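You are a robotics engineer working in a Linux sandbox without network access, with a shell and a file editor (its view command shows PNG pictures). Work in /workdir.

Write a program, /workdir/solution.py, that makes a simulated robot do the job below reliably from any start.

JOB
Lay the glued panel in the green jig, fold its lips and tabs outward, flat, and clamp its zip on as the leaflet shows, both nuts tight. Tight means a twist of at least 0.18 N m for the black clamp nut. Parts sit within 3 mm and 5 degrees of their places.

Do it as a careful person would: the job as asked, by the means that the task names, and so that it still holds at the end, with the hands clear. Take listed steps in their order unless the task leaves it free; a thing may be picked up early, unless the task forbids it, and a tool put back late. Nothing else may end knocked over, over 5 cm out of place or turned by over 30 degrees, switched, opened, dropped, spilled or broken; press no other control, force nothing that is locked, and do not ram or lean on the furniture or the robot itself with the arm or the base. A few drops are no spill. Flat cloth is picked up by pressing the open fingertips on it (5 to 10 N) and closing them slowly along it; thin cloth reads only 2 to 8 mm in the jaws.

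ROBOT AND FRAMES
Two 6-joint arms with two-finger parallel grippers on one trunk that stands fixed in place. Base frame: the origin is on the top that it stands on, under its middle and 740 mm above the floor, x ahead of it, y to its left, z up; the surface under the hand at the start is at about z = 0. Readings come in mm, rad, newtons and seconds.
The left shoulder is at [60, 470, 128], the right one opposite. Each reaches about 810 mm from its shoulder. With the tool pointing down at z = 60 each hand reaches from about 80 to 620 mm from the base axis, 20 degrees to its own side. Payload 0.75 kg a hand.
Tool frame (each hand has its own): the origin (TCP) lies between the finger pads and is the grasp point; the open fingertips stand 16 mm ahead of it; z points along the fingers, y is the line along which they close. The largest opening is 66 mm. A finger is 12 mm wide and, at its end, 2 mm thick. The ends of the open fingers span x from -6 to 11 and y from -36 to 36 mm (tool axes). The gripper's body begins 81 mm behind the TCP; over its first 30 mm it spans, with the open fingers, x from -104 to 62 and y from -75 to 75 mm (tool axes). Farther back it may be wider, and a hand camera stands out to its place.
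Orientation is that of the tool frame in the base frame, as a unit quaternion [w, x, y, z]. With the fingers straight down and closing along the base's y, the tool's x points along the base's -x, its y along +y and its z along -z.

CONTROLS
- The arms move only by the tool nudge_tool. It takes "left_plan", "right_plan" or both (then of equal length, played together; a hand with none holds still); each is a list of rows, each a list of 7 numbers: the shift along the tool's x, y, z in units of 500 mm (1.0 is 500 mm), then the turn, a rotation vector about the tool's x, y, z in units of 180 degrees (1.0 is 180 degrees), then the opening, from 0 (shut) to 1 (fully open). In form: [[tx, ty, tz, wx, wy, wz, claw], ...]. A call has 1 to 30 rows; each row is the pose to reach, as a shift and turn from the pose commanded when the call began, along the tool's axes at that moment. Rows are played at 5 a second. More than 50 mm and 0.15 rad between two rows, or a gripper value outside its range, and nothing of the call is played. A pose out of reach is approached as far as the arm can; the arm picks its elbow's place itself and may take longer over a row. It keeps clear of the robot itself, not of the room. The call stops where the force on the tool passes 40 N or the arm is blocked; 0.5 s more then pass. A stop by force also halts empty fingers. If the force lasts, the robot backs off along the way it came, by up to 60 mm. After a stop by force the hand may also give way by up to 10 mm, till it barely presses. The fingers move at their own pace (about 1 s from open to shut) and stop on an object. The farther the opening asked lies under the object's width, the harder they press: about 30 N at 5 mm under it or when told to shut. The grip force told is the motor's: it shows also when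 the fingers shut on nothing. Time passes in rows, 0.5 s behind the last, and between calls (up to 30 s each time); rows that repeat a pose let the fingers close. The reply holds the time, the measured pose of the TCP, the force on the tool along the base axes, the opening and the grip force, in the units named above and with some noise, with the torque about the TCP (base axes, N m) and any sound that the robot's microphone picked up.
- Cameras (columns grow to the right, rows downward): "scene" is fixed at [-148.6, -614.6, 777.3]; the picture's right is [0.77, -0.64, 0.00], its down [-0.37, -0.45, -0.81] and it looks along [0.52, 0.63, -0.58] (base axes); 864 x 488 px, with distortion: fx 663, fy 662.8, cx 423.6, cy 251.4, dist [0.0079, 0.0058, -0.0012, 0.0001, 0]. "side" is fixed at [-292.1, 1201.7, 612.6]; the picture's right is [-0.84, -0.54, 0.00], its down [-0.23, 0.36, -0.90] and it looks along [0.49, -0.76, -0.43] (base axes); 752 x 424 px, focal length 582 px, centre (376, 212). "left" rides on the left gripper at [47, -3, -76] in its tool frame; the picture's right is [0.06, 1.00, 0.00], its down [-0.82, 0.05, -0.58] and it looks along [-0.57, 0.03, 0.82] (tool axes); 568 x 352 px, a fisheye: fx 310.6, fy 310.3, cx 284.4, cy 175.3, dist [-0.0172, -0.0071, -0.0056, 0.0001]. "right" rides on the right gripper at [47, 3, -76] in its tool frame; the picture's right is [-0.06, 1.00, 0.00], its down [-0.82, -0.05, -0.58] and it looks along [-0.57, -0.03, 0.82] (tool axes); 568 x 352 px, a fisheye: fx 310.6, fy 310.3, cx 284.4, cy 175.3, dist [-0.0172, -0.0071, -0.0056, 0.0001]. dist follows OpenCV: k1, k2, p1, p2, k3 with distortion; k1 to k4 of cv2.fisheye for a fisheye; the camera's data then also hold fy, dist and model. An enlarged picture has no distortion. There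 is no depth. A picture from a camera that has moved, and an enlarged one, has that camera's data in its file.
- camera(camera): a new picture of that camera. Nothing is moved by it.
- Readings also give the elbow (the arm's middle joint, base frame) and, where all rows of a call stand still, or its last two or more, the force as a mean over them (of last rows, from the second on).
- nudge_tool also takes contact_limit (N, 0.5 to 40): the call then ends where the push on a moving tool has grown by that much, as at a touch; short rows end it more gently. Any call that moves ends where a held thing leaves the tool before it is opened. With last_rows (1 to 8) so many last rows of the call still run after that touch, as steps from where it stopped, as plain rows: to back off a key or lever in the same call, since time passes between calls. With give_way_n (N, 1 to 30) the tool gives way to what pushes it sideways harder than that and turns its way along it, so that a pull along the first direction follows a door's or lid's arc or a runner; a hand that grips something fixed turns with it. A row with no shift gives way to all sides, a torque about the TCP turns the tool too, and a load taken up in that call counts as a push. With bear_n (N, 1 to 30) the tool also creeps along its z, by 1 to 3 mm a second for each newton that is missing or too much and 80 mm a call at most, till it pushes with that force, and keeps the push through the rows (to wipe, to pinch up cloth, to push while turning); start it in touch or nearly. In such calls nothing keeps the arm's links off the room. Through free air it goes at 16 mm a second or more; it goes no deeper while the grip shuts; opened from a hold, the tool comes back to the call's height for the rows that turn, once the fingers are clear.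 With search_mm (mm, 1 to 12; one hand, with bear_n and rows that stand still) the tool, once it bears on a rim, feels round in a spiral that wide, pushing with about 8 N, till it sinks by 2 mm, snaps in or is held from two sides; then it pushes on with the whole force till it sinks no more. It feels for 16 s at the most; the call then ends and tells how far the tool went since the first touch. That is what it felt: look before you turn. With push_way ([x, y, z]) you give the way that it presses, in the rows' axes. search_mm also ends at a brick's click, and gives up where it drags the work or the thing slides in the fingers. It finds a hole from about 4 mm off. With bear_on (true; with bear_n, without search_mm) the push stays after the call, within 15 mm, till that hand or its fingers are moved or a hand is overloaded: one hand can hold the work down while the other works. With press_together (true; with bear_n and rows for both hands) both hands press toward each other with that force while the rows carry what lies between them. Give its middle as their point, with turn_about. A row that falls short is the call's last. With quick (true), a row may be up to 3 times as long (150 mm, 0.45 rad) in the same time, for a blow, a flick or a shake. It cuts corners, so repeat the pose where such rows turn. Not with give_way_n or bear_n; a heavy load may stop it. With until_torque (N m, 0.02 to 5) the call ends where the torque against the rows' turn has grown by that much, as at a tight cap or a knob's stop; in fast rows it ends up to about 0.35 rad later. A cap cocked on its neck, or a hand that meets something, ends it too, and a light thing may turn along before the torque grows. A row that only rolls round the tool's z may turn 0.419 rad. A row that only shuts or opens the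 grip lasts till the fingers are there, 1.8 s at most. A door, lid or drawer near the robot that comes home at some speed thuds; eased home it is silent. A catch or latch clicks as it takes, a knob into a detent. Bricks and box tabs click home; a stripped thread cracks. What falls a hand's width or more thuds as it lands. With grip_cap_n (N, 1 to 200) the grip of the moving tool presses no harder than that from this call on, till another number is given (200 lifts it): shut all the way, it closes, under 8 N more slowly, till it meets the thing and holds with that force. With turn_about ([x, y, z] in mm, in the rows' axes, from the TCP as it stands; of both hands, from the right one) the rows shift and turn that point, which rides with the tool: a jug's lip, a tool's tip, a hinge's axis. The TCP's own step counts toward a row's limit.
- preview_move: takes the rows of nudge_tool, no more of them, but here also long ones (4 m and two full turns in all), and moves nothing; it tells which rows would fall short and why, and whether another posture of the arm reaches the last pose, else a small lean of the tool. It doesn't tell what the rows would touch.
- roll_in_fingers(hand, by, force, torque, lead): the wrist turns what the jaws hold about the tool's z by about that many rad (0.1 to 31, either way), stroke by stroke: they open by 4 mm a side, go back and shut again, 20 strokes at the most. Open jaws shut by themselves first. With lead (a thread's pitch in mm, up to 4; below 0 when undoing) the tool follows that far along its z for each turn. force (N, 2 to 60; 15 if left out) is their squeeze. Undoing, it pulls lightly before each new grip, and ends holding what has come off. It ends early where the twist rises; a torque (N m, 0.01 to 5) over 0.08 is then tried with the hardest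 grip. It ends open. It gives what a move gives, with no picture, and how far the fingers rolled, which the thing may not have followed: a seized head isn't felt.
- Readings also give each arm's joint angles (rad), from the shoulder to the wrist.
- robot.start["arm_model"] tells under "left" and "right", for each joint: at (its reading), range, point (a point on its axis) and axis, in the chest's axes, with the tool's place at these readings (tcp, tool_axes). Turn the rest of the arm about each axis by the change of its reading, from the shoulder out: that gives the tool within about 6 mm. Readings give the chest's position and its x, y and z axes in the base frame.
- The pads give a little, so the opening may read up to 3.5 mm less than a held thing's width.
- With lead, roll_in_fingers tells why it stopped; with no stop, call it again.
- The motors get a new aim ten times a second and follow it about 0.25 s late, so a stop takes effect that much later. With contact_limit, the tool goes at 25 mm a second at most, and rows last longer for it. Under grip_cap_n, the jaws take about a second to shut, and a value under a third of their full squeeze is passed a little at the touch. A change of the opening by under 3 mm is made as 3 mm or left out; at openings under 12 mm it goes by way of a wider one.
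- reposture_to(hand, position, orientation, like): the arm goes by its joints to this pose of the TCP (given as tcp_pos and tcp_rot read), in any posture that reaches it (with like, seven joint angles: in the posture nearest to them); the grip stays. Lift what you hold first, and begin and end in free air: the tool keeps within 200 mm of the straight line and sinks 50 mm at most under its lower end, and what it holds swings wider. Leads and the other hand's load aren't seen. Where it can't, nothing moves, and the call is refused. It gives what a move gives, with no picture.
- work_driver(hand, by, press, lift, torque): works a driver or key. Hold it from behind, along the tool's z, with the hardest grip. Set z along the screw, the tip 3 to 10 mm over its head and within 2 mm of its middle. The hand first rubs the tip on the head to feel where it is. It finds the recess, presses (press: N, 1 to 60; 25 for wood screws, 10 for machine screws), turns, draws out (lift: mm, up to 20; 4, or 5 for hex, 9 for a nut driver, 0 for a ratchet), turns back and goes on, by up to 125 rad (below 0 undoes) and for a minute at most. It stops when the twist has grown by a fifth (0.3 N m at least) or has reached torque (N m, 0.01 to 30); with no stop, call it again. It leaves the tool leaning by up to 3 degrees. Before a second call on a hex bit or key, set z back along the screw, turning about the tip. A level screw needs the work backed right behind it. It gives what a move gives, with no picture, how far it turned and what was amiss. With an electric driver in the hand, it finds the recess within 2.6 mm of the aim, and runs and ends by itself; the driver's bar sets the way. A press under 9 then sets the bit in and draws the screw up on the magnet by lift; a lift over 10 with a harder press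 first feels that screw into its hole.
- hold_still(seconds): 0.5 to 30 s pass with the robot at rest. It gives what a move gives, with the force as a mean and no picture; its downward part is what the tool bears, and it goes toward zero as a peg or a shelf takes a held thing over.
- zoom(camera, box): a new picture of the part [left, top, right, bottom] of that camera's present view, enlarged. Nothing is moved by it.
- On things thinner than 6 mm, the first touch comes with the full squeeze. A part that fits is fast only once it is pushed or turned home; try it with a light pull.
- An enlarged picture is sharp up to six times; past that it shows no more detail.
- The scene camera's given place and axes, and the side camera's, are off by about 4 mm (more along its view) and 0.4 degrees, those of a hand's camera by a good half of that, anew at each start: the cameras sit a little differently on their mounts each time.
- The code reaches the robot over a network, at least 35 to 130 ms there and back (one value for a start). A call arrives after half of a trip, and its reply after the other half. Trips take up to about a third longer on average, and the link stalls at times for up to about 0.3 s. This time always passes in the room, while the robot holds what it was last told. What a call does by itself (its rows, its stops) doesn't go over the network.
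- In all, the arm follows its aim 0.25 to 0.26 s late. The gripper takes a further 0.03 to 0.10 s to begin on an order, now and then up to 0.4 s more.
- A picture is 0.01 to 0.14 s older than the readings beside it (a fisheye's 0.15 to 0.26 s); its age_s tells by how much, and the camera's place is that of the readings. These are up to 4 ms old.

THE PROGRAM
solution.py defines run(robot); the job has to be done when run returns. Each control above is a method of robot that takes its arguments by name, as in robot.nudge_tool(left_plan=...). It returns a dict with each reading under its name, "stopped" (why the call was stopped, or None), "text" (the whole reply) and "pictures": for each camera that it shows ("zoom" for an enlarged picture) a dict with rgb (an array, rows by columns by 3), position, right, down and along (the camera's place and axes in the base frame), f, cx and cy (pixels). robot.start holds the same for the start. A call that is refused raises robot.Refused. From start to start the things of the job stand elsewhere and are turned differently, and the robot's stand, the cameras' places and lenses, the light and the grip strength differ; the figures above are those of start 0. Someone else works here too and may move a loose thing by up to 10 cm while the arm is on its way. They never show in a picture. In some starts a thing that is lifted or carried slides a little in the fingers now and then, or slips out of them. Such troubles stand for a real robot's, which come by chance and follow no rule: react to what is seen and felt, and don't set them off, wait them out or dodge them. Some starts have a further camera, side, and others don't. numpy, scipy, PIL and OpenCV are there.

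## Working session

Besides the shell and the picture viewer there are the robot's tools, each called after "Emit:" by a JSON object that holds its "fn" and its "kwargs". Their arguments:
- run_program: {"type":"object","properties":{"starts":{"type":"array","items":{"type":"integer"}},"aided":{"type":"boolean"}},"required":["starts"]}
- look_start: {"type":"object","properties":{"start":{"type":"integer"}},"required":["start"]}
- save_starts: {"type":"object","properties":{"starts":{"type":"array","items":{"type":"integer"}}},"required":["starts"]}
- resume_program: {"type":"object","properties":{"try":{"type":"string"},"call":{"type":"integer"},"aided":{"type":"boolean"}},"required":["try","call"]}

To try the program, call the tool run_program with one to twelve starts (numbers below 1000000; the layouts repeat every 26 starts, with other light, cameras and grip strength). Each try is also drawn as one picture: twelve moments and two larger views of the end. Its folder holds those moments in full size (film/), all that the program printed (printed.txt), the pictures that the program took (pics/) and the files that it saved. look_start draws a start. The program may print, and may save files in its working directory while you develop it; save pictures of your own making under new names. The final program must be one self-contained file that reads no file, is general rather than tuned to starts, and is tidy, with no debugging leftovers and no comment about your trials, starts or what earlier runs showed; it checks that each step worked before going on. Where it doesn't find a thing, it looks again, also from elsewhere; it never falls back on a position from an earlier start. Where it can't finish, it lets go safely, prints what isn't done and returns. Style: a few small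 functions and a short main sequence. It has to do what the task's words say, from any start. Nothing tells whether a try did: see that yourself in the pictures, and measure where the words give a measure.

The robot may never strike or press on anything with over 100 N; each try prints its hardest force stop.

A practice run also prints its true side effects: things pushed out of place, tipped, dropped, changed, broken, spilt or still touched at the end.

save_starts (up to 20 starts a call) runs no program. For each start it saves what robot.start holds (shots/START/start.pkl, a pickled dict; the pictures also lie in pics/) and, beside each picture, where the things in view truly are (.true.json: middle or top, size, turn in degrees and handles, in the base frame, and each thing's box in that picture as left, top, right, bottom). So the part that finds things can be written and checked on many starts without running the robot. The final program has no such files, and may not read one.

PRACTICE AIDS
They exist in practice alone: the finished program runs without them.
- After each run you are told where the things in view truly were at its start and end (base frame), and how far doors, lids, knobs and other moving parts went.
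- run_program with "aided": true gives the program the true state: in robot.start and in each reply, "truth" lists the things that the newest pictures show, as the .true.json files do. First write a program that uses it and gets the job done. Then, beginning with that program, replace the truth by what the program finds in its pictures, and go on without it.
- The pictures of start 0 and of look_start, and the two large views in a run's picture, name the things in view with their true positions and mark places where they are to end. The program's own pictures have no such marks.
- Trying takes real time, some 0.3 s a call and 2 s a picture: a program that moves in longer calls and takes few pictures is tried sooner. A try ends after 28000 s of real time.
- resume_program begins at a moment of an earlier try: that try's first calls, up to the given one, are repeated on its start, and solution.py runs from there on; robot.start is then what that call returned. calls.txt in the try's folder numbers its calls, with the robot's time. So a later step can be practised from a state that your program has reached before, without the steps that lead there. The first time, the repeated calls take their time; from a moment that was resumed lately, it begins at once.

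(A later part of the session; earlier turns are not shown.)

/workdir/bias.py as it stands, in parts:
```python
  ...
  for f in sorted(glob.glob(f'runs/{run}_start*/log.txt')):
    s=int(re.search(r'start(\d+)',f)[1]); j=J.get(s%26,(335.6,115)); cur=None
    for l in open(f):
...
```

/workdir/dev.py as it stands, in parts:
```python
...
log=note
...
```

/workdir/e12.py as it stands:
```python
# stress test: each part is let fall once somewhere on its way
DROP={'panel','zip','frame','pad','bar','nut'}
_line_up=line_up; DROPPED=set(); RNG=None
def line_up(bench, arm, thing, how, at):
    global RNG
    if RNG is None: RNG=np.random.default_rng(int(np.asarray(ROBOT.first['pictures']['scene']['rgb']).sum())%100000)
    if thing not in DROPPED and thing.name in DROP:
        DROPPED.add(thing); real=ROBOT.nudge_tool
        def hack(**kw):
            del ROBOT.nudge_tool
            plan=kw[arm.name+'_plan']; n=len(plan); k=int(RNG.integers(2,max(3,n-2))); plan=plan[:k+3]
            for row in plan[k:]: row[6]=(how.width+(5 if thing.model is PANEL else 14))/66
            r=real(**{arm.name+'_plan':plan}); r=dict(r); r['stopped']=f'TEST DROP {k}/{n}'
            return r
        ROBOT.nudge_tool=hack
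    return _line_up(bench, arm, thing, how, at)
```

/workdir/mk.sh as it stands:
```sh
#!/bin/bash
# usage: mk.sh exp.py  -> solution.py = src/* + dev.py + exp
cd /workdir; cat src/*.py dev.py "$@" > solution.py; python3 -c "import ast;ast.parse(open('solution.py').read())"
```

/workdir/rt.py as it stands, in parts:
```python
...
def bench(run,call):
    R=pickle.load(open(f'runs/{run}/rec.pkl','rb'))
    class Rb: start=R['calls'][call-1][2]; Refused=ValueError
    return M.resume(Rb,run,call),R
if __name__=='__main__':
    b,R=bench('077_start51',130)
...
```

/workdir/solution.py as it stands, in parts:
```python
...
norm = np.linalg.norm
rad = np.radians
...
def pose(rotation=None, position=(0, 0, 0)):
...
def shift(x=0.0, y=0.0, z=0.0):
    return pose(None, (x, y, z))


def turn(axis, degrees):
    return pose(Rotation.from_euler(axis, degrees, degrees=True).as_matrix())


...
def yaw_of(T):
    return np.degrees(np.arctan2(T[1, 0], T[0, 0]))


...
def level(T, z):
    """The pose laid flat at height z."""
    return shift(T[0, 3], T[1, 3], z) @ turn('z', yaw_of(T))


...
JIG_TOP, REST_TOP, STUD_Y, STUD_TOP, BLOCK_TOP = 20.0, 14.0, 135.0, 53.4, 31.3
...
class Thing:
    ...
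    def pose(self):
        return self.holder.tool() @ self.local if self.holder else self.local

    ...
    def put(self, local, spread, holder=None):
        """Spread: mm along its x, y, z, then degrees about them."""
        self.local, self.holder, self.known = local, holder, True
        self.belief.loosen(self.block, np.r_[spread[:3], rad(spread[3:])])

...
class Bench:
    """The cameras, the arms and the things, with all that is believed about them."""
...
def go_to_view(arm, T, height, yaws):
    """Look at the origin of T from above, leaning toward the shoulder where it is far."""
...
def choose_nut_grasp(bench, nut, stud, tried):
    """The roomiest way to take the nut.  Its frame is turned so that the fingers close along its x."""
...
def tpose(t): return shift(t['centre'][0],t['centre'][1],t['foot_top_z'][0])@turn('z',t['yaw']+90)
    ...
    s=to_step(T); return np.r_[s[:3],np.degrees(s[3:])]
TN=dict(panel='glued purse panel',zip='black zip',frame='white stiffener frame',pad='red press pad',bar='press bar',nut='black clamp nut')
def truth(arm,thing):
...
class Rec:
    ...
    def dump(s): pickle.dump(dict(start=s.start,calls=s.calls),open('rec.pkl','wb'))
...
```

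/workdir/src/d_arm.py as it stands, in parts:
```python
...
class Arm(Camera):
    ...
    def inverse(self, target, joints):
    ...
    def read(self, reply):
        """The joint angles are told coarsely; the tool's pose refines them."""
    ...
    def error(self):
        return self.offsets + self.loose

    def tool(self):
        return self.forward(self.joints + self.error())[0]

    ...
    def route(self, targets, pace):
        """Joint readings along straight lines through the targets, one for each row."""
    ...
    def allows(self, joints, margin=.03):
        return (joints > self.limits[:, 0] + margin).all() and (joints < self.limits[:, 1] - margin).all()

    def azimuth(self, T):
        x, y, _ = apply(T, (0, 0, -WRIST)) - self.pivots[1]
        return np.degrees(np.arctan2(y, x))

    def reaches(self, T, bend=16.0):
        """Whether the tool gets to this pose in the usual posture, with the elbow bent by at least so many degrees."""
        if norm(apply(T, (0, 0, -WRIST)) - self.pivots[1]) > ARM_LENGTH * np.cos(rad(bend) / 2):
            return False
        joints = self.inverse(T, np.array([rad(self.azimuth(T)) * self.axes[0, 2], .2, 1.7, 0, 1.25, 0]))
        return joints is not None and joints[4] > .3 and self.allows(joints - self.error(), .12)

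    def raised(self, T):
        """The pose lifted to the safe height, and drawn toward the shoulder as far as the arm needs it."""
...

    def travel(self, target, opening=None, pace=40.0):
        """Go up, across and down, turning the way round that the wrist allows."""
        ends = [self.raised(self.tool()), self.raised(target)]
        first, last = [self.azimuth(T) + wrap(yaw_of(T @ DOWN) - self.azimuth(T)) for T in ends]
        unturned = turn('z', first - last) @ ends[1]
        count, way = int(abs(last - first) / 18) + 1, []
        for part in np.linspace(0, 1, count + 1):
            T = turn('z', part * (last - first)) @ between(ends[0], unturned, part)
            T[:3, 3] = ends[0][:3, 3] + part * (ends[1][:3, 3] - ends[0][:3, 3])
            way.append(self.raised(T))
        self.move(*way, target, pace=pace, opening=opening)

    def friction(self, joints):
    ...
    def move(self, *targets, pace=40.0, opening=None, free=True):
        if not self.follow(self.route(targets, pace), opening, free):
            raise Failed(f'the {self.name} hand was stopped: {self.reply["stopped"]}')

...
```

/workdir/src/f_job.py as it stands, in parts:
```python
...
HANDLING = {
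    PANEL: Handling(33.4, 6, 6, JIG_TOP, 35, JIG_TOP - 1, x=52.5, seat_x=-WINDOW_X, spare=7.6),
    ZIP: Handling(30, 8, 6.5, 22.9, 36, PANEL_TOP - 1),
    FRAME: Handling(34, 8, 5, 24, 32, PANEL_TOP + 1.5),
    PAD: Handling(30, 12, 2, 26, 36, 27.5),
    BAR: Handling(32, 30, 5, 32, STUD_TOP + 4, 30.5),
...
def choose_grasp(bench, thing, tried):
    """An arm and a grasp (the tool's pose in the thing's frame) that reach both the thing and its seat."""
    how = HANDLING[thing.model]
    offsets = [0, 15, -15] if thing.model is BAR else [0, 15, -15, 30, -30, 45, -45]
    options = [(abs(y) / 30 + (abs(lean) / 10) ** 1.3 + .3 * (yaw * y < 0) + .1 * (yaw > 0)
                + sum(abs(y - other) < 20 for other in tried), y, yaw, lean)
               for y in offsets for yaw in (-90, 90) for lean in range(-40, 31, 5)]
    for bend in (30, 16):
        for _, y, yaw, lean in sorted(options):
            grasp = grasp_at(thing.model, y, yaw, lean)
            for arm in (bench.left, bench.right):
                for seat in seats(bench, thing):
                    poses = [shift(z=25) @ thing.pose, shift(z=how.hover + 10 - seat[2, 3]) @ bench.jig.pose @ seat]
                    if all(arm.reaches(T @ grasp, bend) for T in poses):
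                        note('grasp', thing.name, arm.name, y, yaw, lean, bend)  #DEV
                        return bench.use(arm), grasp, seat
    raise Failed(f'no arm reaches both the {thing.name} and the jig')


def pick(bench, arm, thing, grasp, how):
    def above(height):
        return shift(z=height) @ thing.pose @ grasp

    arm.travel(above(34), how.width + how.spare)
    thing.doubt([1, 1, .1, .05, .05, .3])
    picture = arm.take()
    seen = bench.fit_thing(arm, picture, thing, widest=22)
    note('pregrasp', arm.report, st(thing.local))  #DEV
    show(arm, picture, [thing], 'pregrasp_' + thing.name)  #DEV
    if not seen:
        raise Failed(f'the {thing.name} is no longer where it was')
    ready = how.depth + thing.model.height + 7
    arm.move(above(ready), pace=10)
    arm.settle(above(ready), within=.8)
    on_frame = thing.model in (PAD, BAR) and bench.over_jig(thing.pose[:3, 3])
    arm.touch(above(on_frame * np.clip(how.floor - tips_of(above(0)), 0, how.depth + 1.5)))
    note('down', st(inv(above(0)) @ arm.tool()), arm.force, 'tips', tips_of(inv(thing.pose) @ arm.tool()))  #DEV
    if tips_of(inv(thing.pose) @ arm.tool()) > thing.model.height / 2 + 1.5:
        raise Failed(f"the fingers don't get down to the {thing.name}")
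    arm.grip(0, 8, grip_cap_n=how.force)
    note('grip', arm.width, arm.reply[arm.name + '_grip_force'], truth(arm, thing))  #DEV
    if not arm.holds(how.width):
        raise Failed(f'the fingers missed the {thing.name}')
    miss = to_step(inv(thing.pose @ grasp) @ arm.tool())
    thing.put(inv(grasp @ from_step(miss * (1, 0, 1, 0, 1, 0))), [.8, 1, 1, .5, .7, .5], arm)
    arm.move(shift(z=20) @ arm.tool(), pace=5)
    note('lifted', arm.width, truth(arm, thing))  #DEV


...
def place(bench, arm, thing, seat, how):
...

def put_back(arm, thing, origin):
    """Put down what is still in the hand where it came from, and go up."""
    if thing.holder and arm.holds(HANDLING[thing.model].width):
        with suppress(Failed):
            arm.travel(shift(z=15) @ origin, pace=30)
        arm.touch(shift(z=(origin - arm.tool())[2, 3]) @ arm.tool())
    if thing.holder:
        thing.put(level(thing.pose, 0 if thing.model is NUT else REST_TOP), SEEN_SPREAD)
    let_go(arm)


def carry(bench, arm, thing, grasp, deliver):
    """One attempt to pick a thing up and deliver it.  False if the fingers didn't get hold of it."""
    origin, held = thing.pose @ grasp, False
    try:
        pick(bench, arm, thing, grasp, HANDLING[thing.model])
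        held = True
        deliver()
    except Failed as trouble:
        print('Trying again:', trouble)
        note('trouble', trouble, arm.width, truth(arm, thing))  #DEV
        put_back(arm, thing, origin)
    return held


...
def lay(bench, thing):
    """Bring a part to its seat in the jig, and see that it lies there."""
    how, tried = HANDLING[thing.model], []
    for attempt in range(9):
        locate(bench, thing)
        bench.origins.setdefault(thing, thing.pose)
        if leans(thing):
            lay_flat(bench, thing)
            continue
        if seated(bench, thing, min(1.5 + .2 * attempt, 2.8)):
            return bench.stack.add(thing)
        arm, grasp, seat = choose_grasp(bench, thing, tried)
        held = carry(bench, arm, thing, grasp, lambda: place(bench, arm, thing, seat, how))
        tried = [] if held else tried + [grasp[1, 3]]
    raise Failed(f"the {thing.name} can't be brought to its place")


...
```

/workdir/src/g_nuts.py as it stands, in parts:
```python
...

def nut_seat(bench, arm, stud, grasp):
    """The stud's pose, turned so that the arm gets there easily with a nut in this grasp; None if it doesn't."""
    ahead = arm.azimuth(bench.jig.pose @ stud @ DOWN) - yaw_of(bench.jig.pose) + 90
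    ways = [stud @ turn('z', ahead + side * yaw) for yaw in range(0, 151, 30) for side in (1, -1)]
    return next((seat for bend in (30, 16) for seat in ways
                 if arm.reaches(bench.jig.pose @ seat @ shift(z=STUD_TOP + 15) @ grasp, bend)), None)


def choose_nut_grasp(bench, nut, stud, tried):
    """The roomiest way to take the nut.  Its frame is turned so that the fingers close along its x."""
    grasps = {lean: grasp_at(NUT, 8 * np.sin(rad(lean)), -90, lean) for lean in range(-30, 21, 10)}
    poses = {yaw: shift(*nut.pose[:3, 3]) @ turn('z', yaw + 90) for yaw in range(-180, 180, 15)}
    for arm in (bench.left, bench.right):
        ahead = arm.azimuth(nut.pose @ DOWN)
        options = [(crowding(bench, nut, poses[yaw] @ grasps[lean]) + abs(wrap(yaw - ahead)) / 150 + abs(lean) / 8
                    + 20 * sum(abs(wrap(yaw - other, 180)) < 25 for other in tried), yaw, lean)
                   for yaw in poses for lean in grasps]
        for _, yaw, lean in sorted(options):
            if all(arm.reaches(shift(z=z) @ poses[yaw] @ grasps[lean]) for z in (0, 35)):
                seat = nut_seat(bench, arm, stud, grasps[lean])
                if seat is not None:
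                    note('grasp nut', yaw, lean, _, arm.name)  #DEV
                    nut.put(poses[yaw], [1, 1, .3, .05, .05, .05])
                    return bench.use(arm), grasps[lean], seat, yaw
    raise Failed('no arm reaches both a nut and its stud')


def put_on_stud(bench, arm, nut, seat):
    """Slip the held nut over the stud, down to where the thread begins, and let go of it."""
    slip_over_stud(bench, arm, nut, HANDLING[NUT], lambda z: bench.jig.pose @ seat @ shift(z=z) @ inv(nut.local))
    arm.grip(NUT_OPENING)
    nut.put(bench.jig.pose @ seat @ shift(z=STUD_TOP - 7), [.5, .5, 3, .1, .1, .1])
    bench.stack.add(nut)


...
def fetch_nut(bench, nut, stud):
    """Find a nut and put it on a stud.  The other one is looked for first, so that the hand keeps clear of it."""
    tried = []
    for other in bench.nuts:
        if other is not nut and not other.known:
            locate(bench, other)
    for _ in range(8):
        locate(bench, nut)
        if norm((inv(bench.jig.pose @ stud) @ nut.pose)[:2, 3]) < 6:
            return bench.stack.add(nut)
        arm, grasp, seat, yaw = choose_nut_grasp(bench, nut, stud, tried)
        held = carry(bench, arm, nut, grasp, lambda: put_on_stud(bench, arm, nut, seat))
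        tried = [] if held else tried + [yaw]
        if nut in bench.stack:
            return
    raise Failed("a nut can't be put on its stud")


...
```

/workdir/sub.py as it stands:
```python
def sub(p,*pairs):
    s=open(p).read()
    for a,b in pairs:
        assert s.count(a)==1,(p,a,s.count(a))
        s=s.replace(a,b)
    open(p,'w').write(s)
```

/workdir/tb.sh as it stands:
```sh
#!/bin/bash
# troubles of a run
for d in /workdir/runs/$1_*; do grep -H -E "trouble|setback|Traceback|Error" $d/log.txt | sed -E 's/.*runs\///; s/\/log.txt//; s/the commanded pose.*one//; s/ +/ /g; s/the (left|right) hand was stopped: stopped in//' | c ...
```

```bash
cd /workdir && cp solution.py /tmp/old_dev.py && python3 - <<'E'
from sub import sub
sub('src/d_arm.py',
('''    def travel(self, target, opening=None, pace=40.0):
        """Go up, across and down, turning the way round that the wrist allows."""
        ends = [self.raised(self.tool()), self.raised(target)]
''','''    def way(self, start, target):
        """Poses that lead up, across and down, turning the way round that the wrist allows."""
        ends = [self.raised(start), self.raised(target)]
'''),
('''        self.move(*way, target, pace=pace, opening=opening)
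''','''        return way + [target]

    def connects(self, start, target, bend):
        """Whether the tool reaches both poses and all the way between them."""
        if not (self.reaches(start, bend) and self.reaches(target, bend)):
            return False
        return all(self.reaches(T, 0) for T in self.way(start, target))

    def travel(self, target, opening=None, pace=40.0):
        self.move(*self.way(self.tool(), target), pace=pace, opening=opening)
'''))
sub('src/f_job.py',
('''                    poses = [shift(z=25) @ thing.pose, shift(z=how.hover + 10 - seat[2, 3]) @ bench.jig.pose @ seat]
                    if all(arm.reaches(T @ grasp, bend) for T in poses):
''','''                    over_seat = shift(z=how.hover + 10 - seat[2, 3]) @ bench.jig.pose @ seat
                    if arm.connects(shift(z=25) @ thing.pose @ grasp, over_seat @ grasp, bend):
'''),
('''    """One attempt to pick a thing up and deliver it.  False if the fingers didn't get hold of it."""
    origin, held = thing.pose @ grasp, False
''','''    """One attempt to pick a thing up and deliver it.  False if this grasp doesn't take it or doesn't reach."""
    origin, held = thing.pose @ grasp, False
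'''),
('''        put_back(arm, thing, origin)
    return held
''','''        put_back(arm, thing, origin)
        return held and not isinstance(trouble, OutOfReach)
    return True
'''),
('''        held = carry(bench, arm, thing, grasp, lambda: place(bench, arm, thing, seat, how))
        tried = [] if held else''','''        suits = carry(bench, arm, thing, grasp, lambda: place(bench, arm, thing, seat, how))
        tried = [] if suits else'''))
sub('src/g_nuts.py',
('''def nut_seat(bench, arm, stud, grasp):
    """The stud's pose, turned so that the arm gets there easily with a nut in this grasp; None if it doesn't."""
''','''def nut_seat(bench, arm, stud, start, grasp):
    """The stud's pose, turned so that the arm gets there easily with a nut in this grasp; None if it doesn't."""
'''),
('''    return next((seat for bend in (30, 16) for seat in ways
                 if arm.reaches(bench.jig.pose @ seat @ shift(z=STUD_TOP + 15) @ grasp, bend)), None)
''','''    for bend in (30, 16):
        for seat in ways:
            over_seat = bench.jig.pose @ seat @ shift(z=STUD_TOP + 15) @ grasp
            if arm.reaches(over_seat, bend) and arm.connects(start @ grasp, over_seat, 16):
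                return seat
    return None
'''),
('''                seat = nut_seat(bench, arm, stud, grasps[lean])
''','''                seat = nut_seat(bench, arm, stud, poses[yaw], grasps[lean])
'''),
('''        held = carry(bench, arm, nut, grasp, lambda: put_on_stud(bench, arm, nut, seat))
        tried = [] if held else''','''        suits = carry(bench, arm, nut, grasp, lambda: put_on_stud(bench, arm, nut, seat))
        tried = [] if suits else'''))
E
./mk.sh e3.py
cat > plan.py <<'E'
# offline: grasp choice + dry-run of approach and carry routes for every layout
import pickle,sys,glob,re,numpy as np,types,os,time
def load(p):
    M=types.ModuleType('m'); os.chdir('/tmp'); exec(compile(open(p).read(),'s','exec'),M.__dict__); os.chdir('/workdir'); M.last=None
    def note(*a): M.last=a
    M.note=note; return M
runs={}
for d in sorted(glob.glob('/workdir/runs/0[67]*_start*/rec.pkl')):
    if glob.glob(os.path.dirname(d)+'/ck_2?.pkl'): runs[int(re.search(r'start(\d+)',d).group(1))%26]=d
def layouts():
    if os.path.exists('lay.pkl'): return pickle.load(open('lay.pkl','rb'))
    L={}
    for k,d in sorted(runs.items()):
        R=pickle.load(open(d,'rb')); first={}; nuts=[]
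        for t in R['start'].get('truth',[]):
            first.setdefault(t['name'],t)
            if t['name']=='black clamp nut': nuts.append(t)
        D=pickle.load(open(sorted(glob.glob(os.path.dirname(d)+'/ck_2?.pkl'))[0],'rb'))
        L[k]=dict(first=first,nuts=nuts,jig=D['S'][2]['local'])
        L['start']=R['start']
    pickle.dump(L,open('lay.pkl','wb')); return L
def dry(M,arm,start,target):
    j=arm.inverse(start,np.array([M.rad(arm.azimuth(start))*arm.axes[0,2],.2,1.7,0,1.25,0])); arm.joints=j-arm.error()
    arm.move=lambda *t,pace=40,**k: arm.route(t,pace)
    try: arm.travel(target); return True
    except M.OutOfReach: return False
def setup(M,L,k,rng=None):
    class Rb: start=L['start']
    b=M.Bench(Rb); b.use=lambda a:a; b.jig.put(L[k]['jig'],[0]*6)
    if rng is not None:
        for a in (b.left,b.right): a.offsets=M.rad(rng.normal(0,[1.5,1.2,1.2,2.5,2,2.5]))
    return b
if __name__=='__main__':
    L=layouts(); Ms=[load('/tmp/old_dev.py'),load('/workdir/solution.py')]
    for k in range(26):
        out=[]
        for name in ('panel','zip','frame'):
            res=[]
            for M in Ms:
                b=setup(M,L,k); th=getattr(b,name); t=L[k]['first'][M.TN[name]]
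                th.put(M.tpose(t),[0]*6)
                if name=='frame': b.zip.put(b.jig.pose@M.shift(z=23),[0]*6); th.local=M.level(th.local@M.turn('z',0),14)
                arm,g,seat=M.choose_grasp(b,th,[]); how=M.HANDLING[th.model]
                ok=dry(M,arm,M.shift(z=20)@th.pose@g,M.shift(z=how.hover+10-seat[2,3])@b.jig.pose@seat@g)
                res.append((M.last[2][0],)+M.last[3:]+(ok,))
            out.append(res[1] if res[0]==res[1] else res)
        print(k,*out[1:],out[0] if isinstance(out[0],list) else '')
E
python3 plan.py | tr -d "'"
```

```text
0 (l, 15, 90, 20, 30, True) (r, -15, -90, 30, 30, True) 
1 (r, -45, -90, 10, 30, True) (r, -45, -90, 10, 30, True) 
2 (r, -45, -90, 10, 30, True) (r, -45, -90, 10, 30, True) 
3 (l, 0, 90, 0, 30, True) (r, -45, -90, 10, 30, True) 
4 (r, -45, -90, 10, 30, True) (r, -45, -90, 10, 30, True) 
5 (r, -45, -90, 10, 30, True) (r, 0, -90, 20, 30, True) 
6 (r, -45, -90, 10, 30, True) (r, -45, -90, 10, 30, True) 
7 (l, 0, 90, 5, 30, True) (r, -45, -90, 10, 30, True) 
8 (l, 30, 90, 5, 30, True) (l, 30, 90, 20, 30, True) 
9 (r, -45, -90, 10, 30, True) (r, -45, -90, 10, 30, True) 
10 (l, 0, -90, 0, 30, True) (r, -30, -90, 20, 30, True) 
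11 (r, -45, -90, 10, 30, True) (r, -45, -90, 10, 30, True) 
12 (r, -45, -90, 10, 30, True) (r, -45, -90, 10, 30, True) 
13 (r, -30, -90, 15, 30, True) (r, -30, -90, 15, 30, True) 
14 (r, -45, -90, 10, 30, True) (r, -45, -90, 10, 30, True) 
15 (r, -45, -90, 10, 30, True) (r, -45, -90, 10, 30, True) 
16 (r, -45, -90, 10, 30, True) (r, -45, -90, 10, 30, True) 
17 (l, 30, 90, 20, 30, True) (r, -45, -90, 25, 30, True) 
18 (r, -30, -90, 15, 30, True) (r, -30, -90, 15, 30, True) 
19 (l, 15, 90, 10, 30, True) (r, -45, -90, 10, 30, True) 
20 (r, -45, -90, 5, 30, True) (r, -45, -90, 5, 30, True) 
21 (l, 0, -90, -5, 30, True) (r, -45, -90, 10, 30, True) 
22 (r, -45, -90, 10, 30, True) (r, -45, -90, 10, 30, True) 
23 (r, -45, -90, 10, 30, True) (r, -45, -90, 10, 30, True) 
24 (l, 45, 90, 15, 30, True) (r, -45, -90, 25, 30, True) 
25 (l, 0, -90, 0, 30, True) (r, -15, -90, 30, 30, True) 
```

```bash
cd /workdir && cat > plan2.py <<'E'
from plan import *
from multiprocessing import Pool
import collections
L=layouts(); Ms=[load('/tmp/old_dev.py'),load('/workdir/solution.py')]
MOVE=float(sys.argv[1])
def one(a):
    k,seed=a; out=[]
    for name in ('panel','zip','frame','pad','bar','nut0','nut1'):
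        res=[]
        for M in Ms:
            rng=np.random.default_rng(seed*100+k); b=setup(M,L,k,rng)
            d=rng.normal(size=2); d*=MOVE*rng.random()/np.linalg.norm(d); mv=M.shift(*d); tw=M.turn('z',rng.normal()*MOVE/8)
            b.zip.put(b.jig.pose@M.shift(z=23),[0]*6)
            try:
                if name[:3]=='nut':
                    if len(L[k]['nuts'])<2: res.append('n/a'); continue
                    i=int(name[3]); ns=L[k]['nuts'][::1 if seed%2 else -1]
                    for n,t in zip(b.nuts,ns): n.put(M.tpose(t),[0]*6)
                    th=b.nuts[i]; th.local=mv@th.local
                    arm,g,seat,yaw=M.choose_nut_grasp(b,th,M.shift(y=135*(1-2*i)),[]); end=b.jig.pose@seat@M.shift(z=67.4)@g; info=M.last[1:3]+(arm.name[0],)
                else:
                    th=getattr(b,name); th.put(mv@M.tpose(L[k]['first'][M.TN[name]])@tw,[0]*6)
                    if name in('frame','pad','bar'): th.local=M.level(th.local,14); th.local=th.local@M.turn('z',180*(abs(M.yaw_of(th.local))>90))
                    arm,g,seat=M.choose_grasp(b,th,[]); how=M.HANDLING[th.model]
                    end=M.shift(z=how.hover+10-seat[2,3])@b.jig.pose@seat@g; info=(arm.name[0],)+M.last[3:]
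            except M.Failed as e: res.append('NONE'); continue
            ok=dry(M,arm,M.shift(z=20)@th.pose@g,end)
            # approach from the examine view
            view=[]; arm.travel0=arm.travel; arm.travel=lambda T,o=None: view.append(T)
            try:
                M.go_to_view(arm,th.pose,*((110,range(0,360,30)) if name[:3]=='nut' else (140,[0,180]))); del arm.travel
                ap=dry(M,arm,view[0],M.shift(z=34)@th.pose@g)
            except M.OutOfReach: ap='noview'
            res.append((info,ok,ap))
        out.append((k,seed,name,res))
    return out
if __name__=='__main__':
    with Pool(os.cpu_count()) as p: R=sum(p.map(one,[(k,s) for k in range(26) for s in range(int(sys.argv[2]))]),[])
    C=collections.Counter()
    for k,seed,name,(o,n) in R:
        f=lambda r: r if isinstance(r,str) else ('ok' if r[1:]==(True,True) else f'carry{r[1]} appr{r[2]}')
        C[name,f(o),f(n),o==n]+=1
        if f(n) not in('ok','n/a') and C[name,f(o),f(n),o==n]<4: print(k,seed,name,o,n)
    for k,v in sorted(C.items()): print(k,v)
E
nproc; OMP_NUM_THREADS=1 timeout 560 python3 plan2.py 0 4 | tr -d "'"
```

```text
2
(bar, ok, ok, True) 104
(frame, carryFalse apprTrue, ok, False) 4
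(frame, ok, ok, True) 100
(nut0, ok, ok, True) 104
(nut1, ok, ok, True) 104
(pad, ok, ok, True) 104
(panel, ok, ok, True) 104
(zip, ok, ok, False) 1
(zip, ok, ok, True) 103
```

```bash
cd /workdir; OMP_NUM_THREADS=1 timeout 570 python3 plan2.py 100 6 | tr -d "'"
```

```text
6 5 bar NONE NONE
8 4 zip ((l, 45, -90, -40, 16), True, True) NONE
24 3 nut1 ((90, 20, l), True, False) ((90, 20, l), True, False)
(bar, NONE, NONE, True) 1
(bar, ok, ok, True) 155
(frame, carryFalse apprTrue, ok, False) 7
(frame, ok, ok, True) 149
(nut0, ok, ok, True) 156
(nut1, carryTrue apprFalse, carryTrue apprFalse, True) 1
(nut1, ok, ok, True) 155
(pad, ok, ok, True) 156
(panel, ok, ok, True) 156
(zip, carryFalse apprTrue, ok, False) 1
(zip, ok, NONE, False) 1
(zip, ok, ok, False) 2
(zip, ok, ok, True) 152
```

```bash
cd /workdir && for r in 050 051 063 067 068 069 072 073 074 077; do ./tb.sh $r 200; done | grep 'no longer where' | sed -E 's/trouble the //; s/is no longer where it was//' | cut -c1-110; python3 - <<'E'
# did any part move between start and its first examine?
import glob,pickle,re,numpy as np
for d in sorted(glob.glob('/workdir/runs/06[7-9]_*')+glob.glob('/workdir/runs/07[2347]_*')):
    L=open(d+'/log.txt').read()
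    for n in ('panel','zip','frame','pad','bar'):
        a=re.search(r'recognise %s (?:left|right) .*?True \[\s*(\S+)\s+(\S+)'%n,L); g=re.search(r'grasp %s (?:.*\n)+?.*?\] grip .*TRUE \[(\S+), (\S+),'%n,L)
        if a and g:
            m=np.hypot(float(a[1])-float(g[1]),float(a[2])-float(g[2]))
            if m>22: print(d[-12:],n,a[1],a[2],g[1],g[2])
E
```

```text
051_start10:[266] bar  46.1 TRUE [285.0, 161.0, 58.0] y-90.0 t0 [54.0, 62.0]
051_start2:[395] nut  40.9 TRUE [568.0, 366.0, 8.0] y16.0 t0 [0.0, 15.0]
063_start110:[422] nut  40.8 TRUE [395.0, 308.0, 8.0] y-74.0 t0 [0.0, 15.0]
067_start65:[255] nut  40.5 TRUE [445.0, 445.0, 8.0] y-13.0 t0 [0.0, 15.0]
069_start157:[285] nut  40.6 TRUE [620.0, 415.0, 8.0] y-58.0 t0 [0.0, 15.0]
072_start163:[278] nut  41.0 TRUE [457.0, 373.0, 8.0] y-107.0 t0 [0.0, 15.0]
073_start191:[65] panel  42.1 TRUE [305.0, 116.0, 21.0] y-90.0 t0 [20.0, 21.0]
073_start192:[378] nut  40.9 TRUE [269.0, 355.0, 8.0] y13.0 t0 [0.0, 15.0]
073_start193:[267] nut  40.9 TRUE [345.0, 312.0, 8.0] y-96.0 t0 [0.0, 15.0]
074_start210:[330] nut  40.9 TRUE [407.0, 385.0, 8.0] y17.0 t0 [0.0, 15.0]
077_start47:[275] nut  40.5 TRUE [399.0, 392.0, 8.0] y64.0 t0 [0.0, 15.0]
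077_start50:[339] nut  41.0 TRUE [565.0, 473.0, 8.0] y167.0 t0 [0.0, 15.0]
068_start132 bar 636.34 283.31 503.0 115.0
068_start133 frame 298.02 123.27 197.0 -138.0
069_start132 bar 634.68 283.76 502.0 115.0
069_start159 zip 292.06 -94.07 223.0 -79.0
069_start159 frame 619.53 361.21 198.0 -138.0
072_start170 zip 255. 561.19 239.0 -131.0
072_start170 frame 304.32 123.3 247.0 -196.0
073_start186 zip 257.5 560.31 355.0 -117.0
073_start186 frame 303.12 120.93 332.0 -179.0
073_start188 zip 260. 556.82 324.0 -133.0
073_start188 frame 256.28 117.72 352.0 -194.0
074_start199 frame 654.55 142.85 398.0 -136.0
074_start209 zip 252.5 557.87 317.0 -147.0
074_start209 frame 301.86 119.16 353.0 -201.0
074_start209 bar 309.82 140.69 504.0 148.0
/077_start46 zip 221.57 565.09 271.0 -137.0
/077_start46 frame 243.55 127.47 284.0 -202.0
/077_start47 frame 546.93 221.07 192.0 -144.0
```

```bash
cd /workdir && sed -e "s/DROP={.*}/DROP={'zip','frame'}; LAST=5/" -e "s/k=int(RNG.integers(2,max(3,n-2)))/k=int(RNG.integers(3,max(4,min(13,n-2))))/" e12.py > e15.py && ./mk.sh e15.py && cat e15.py | head -3
```

```text
# stress test: each part is let fall once somewhere on its way
DROP={'zip','frame'}; LAST=5
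_line_up=line_up; DROPPED=set(); RNG=None
```

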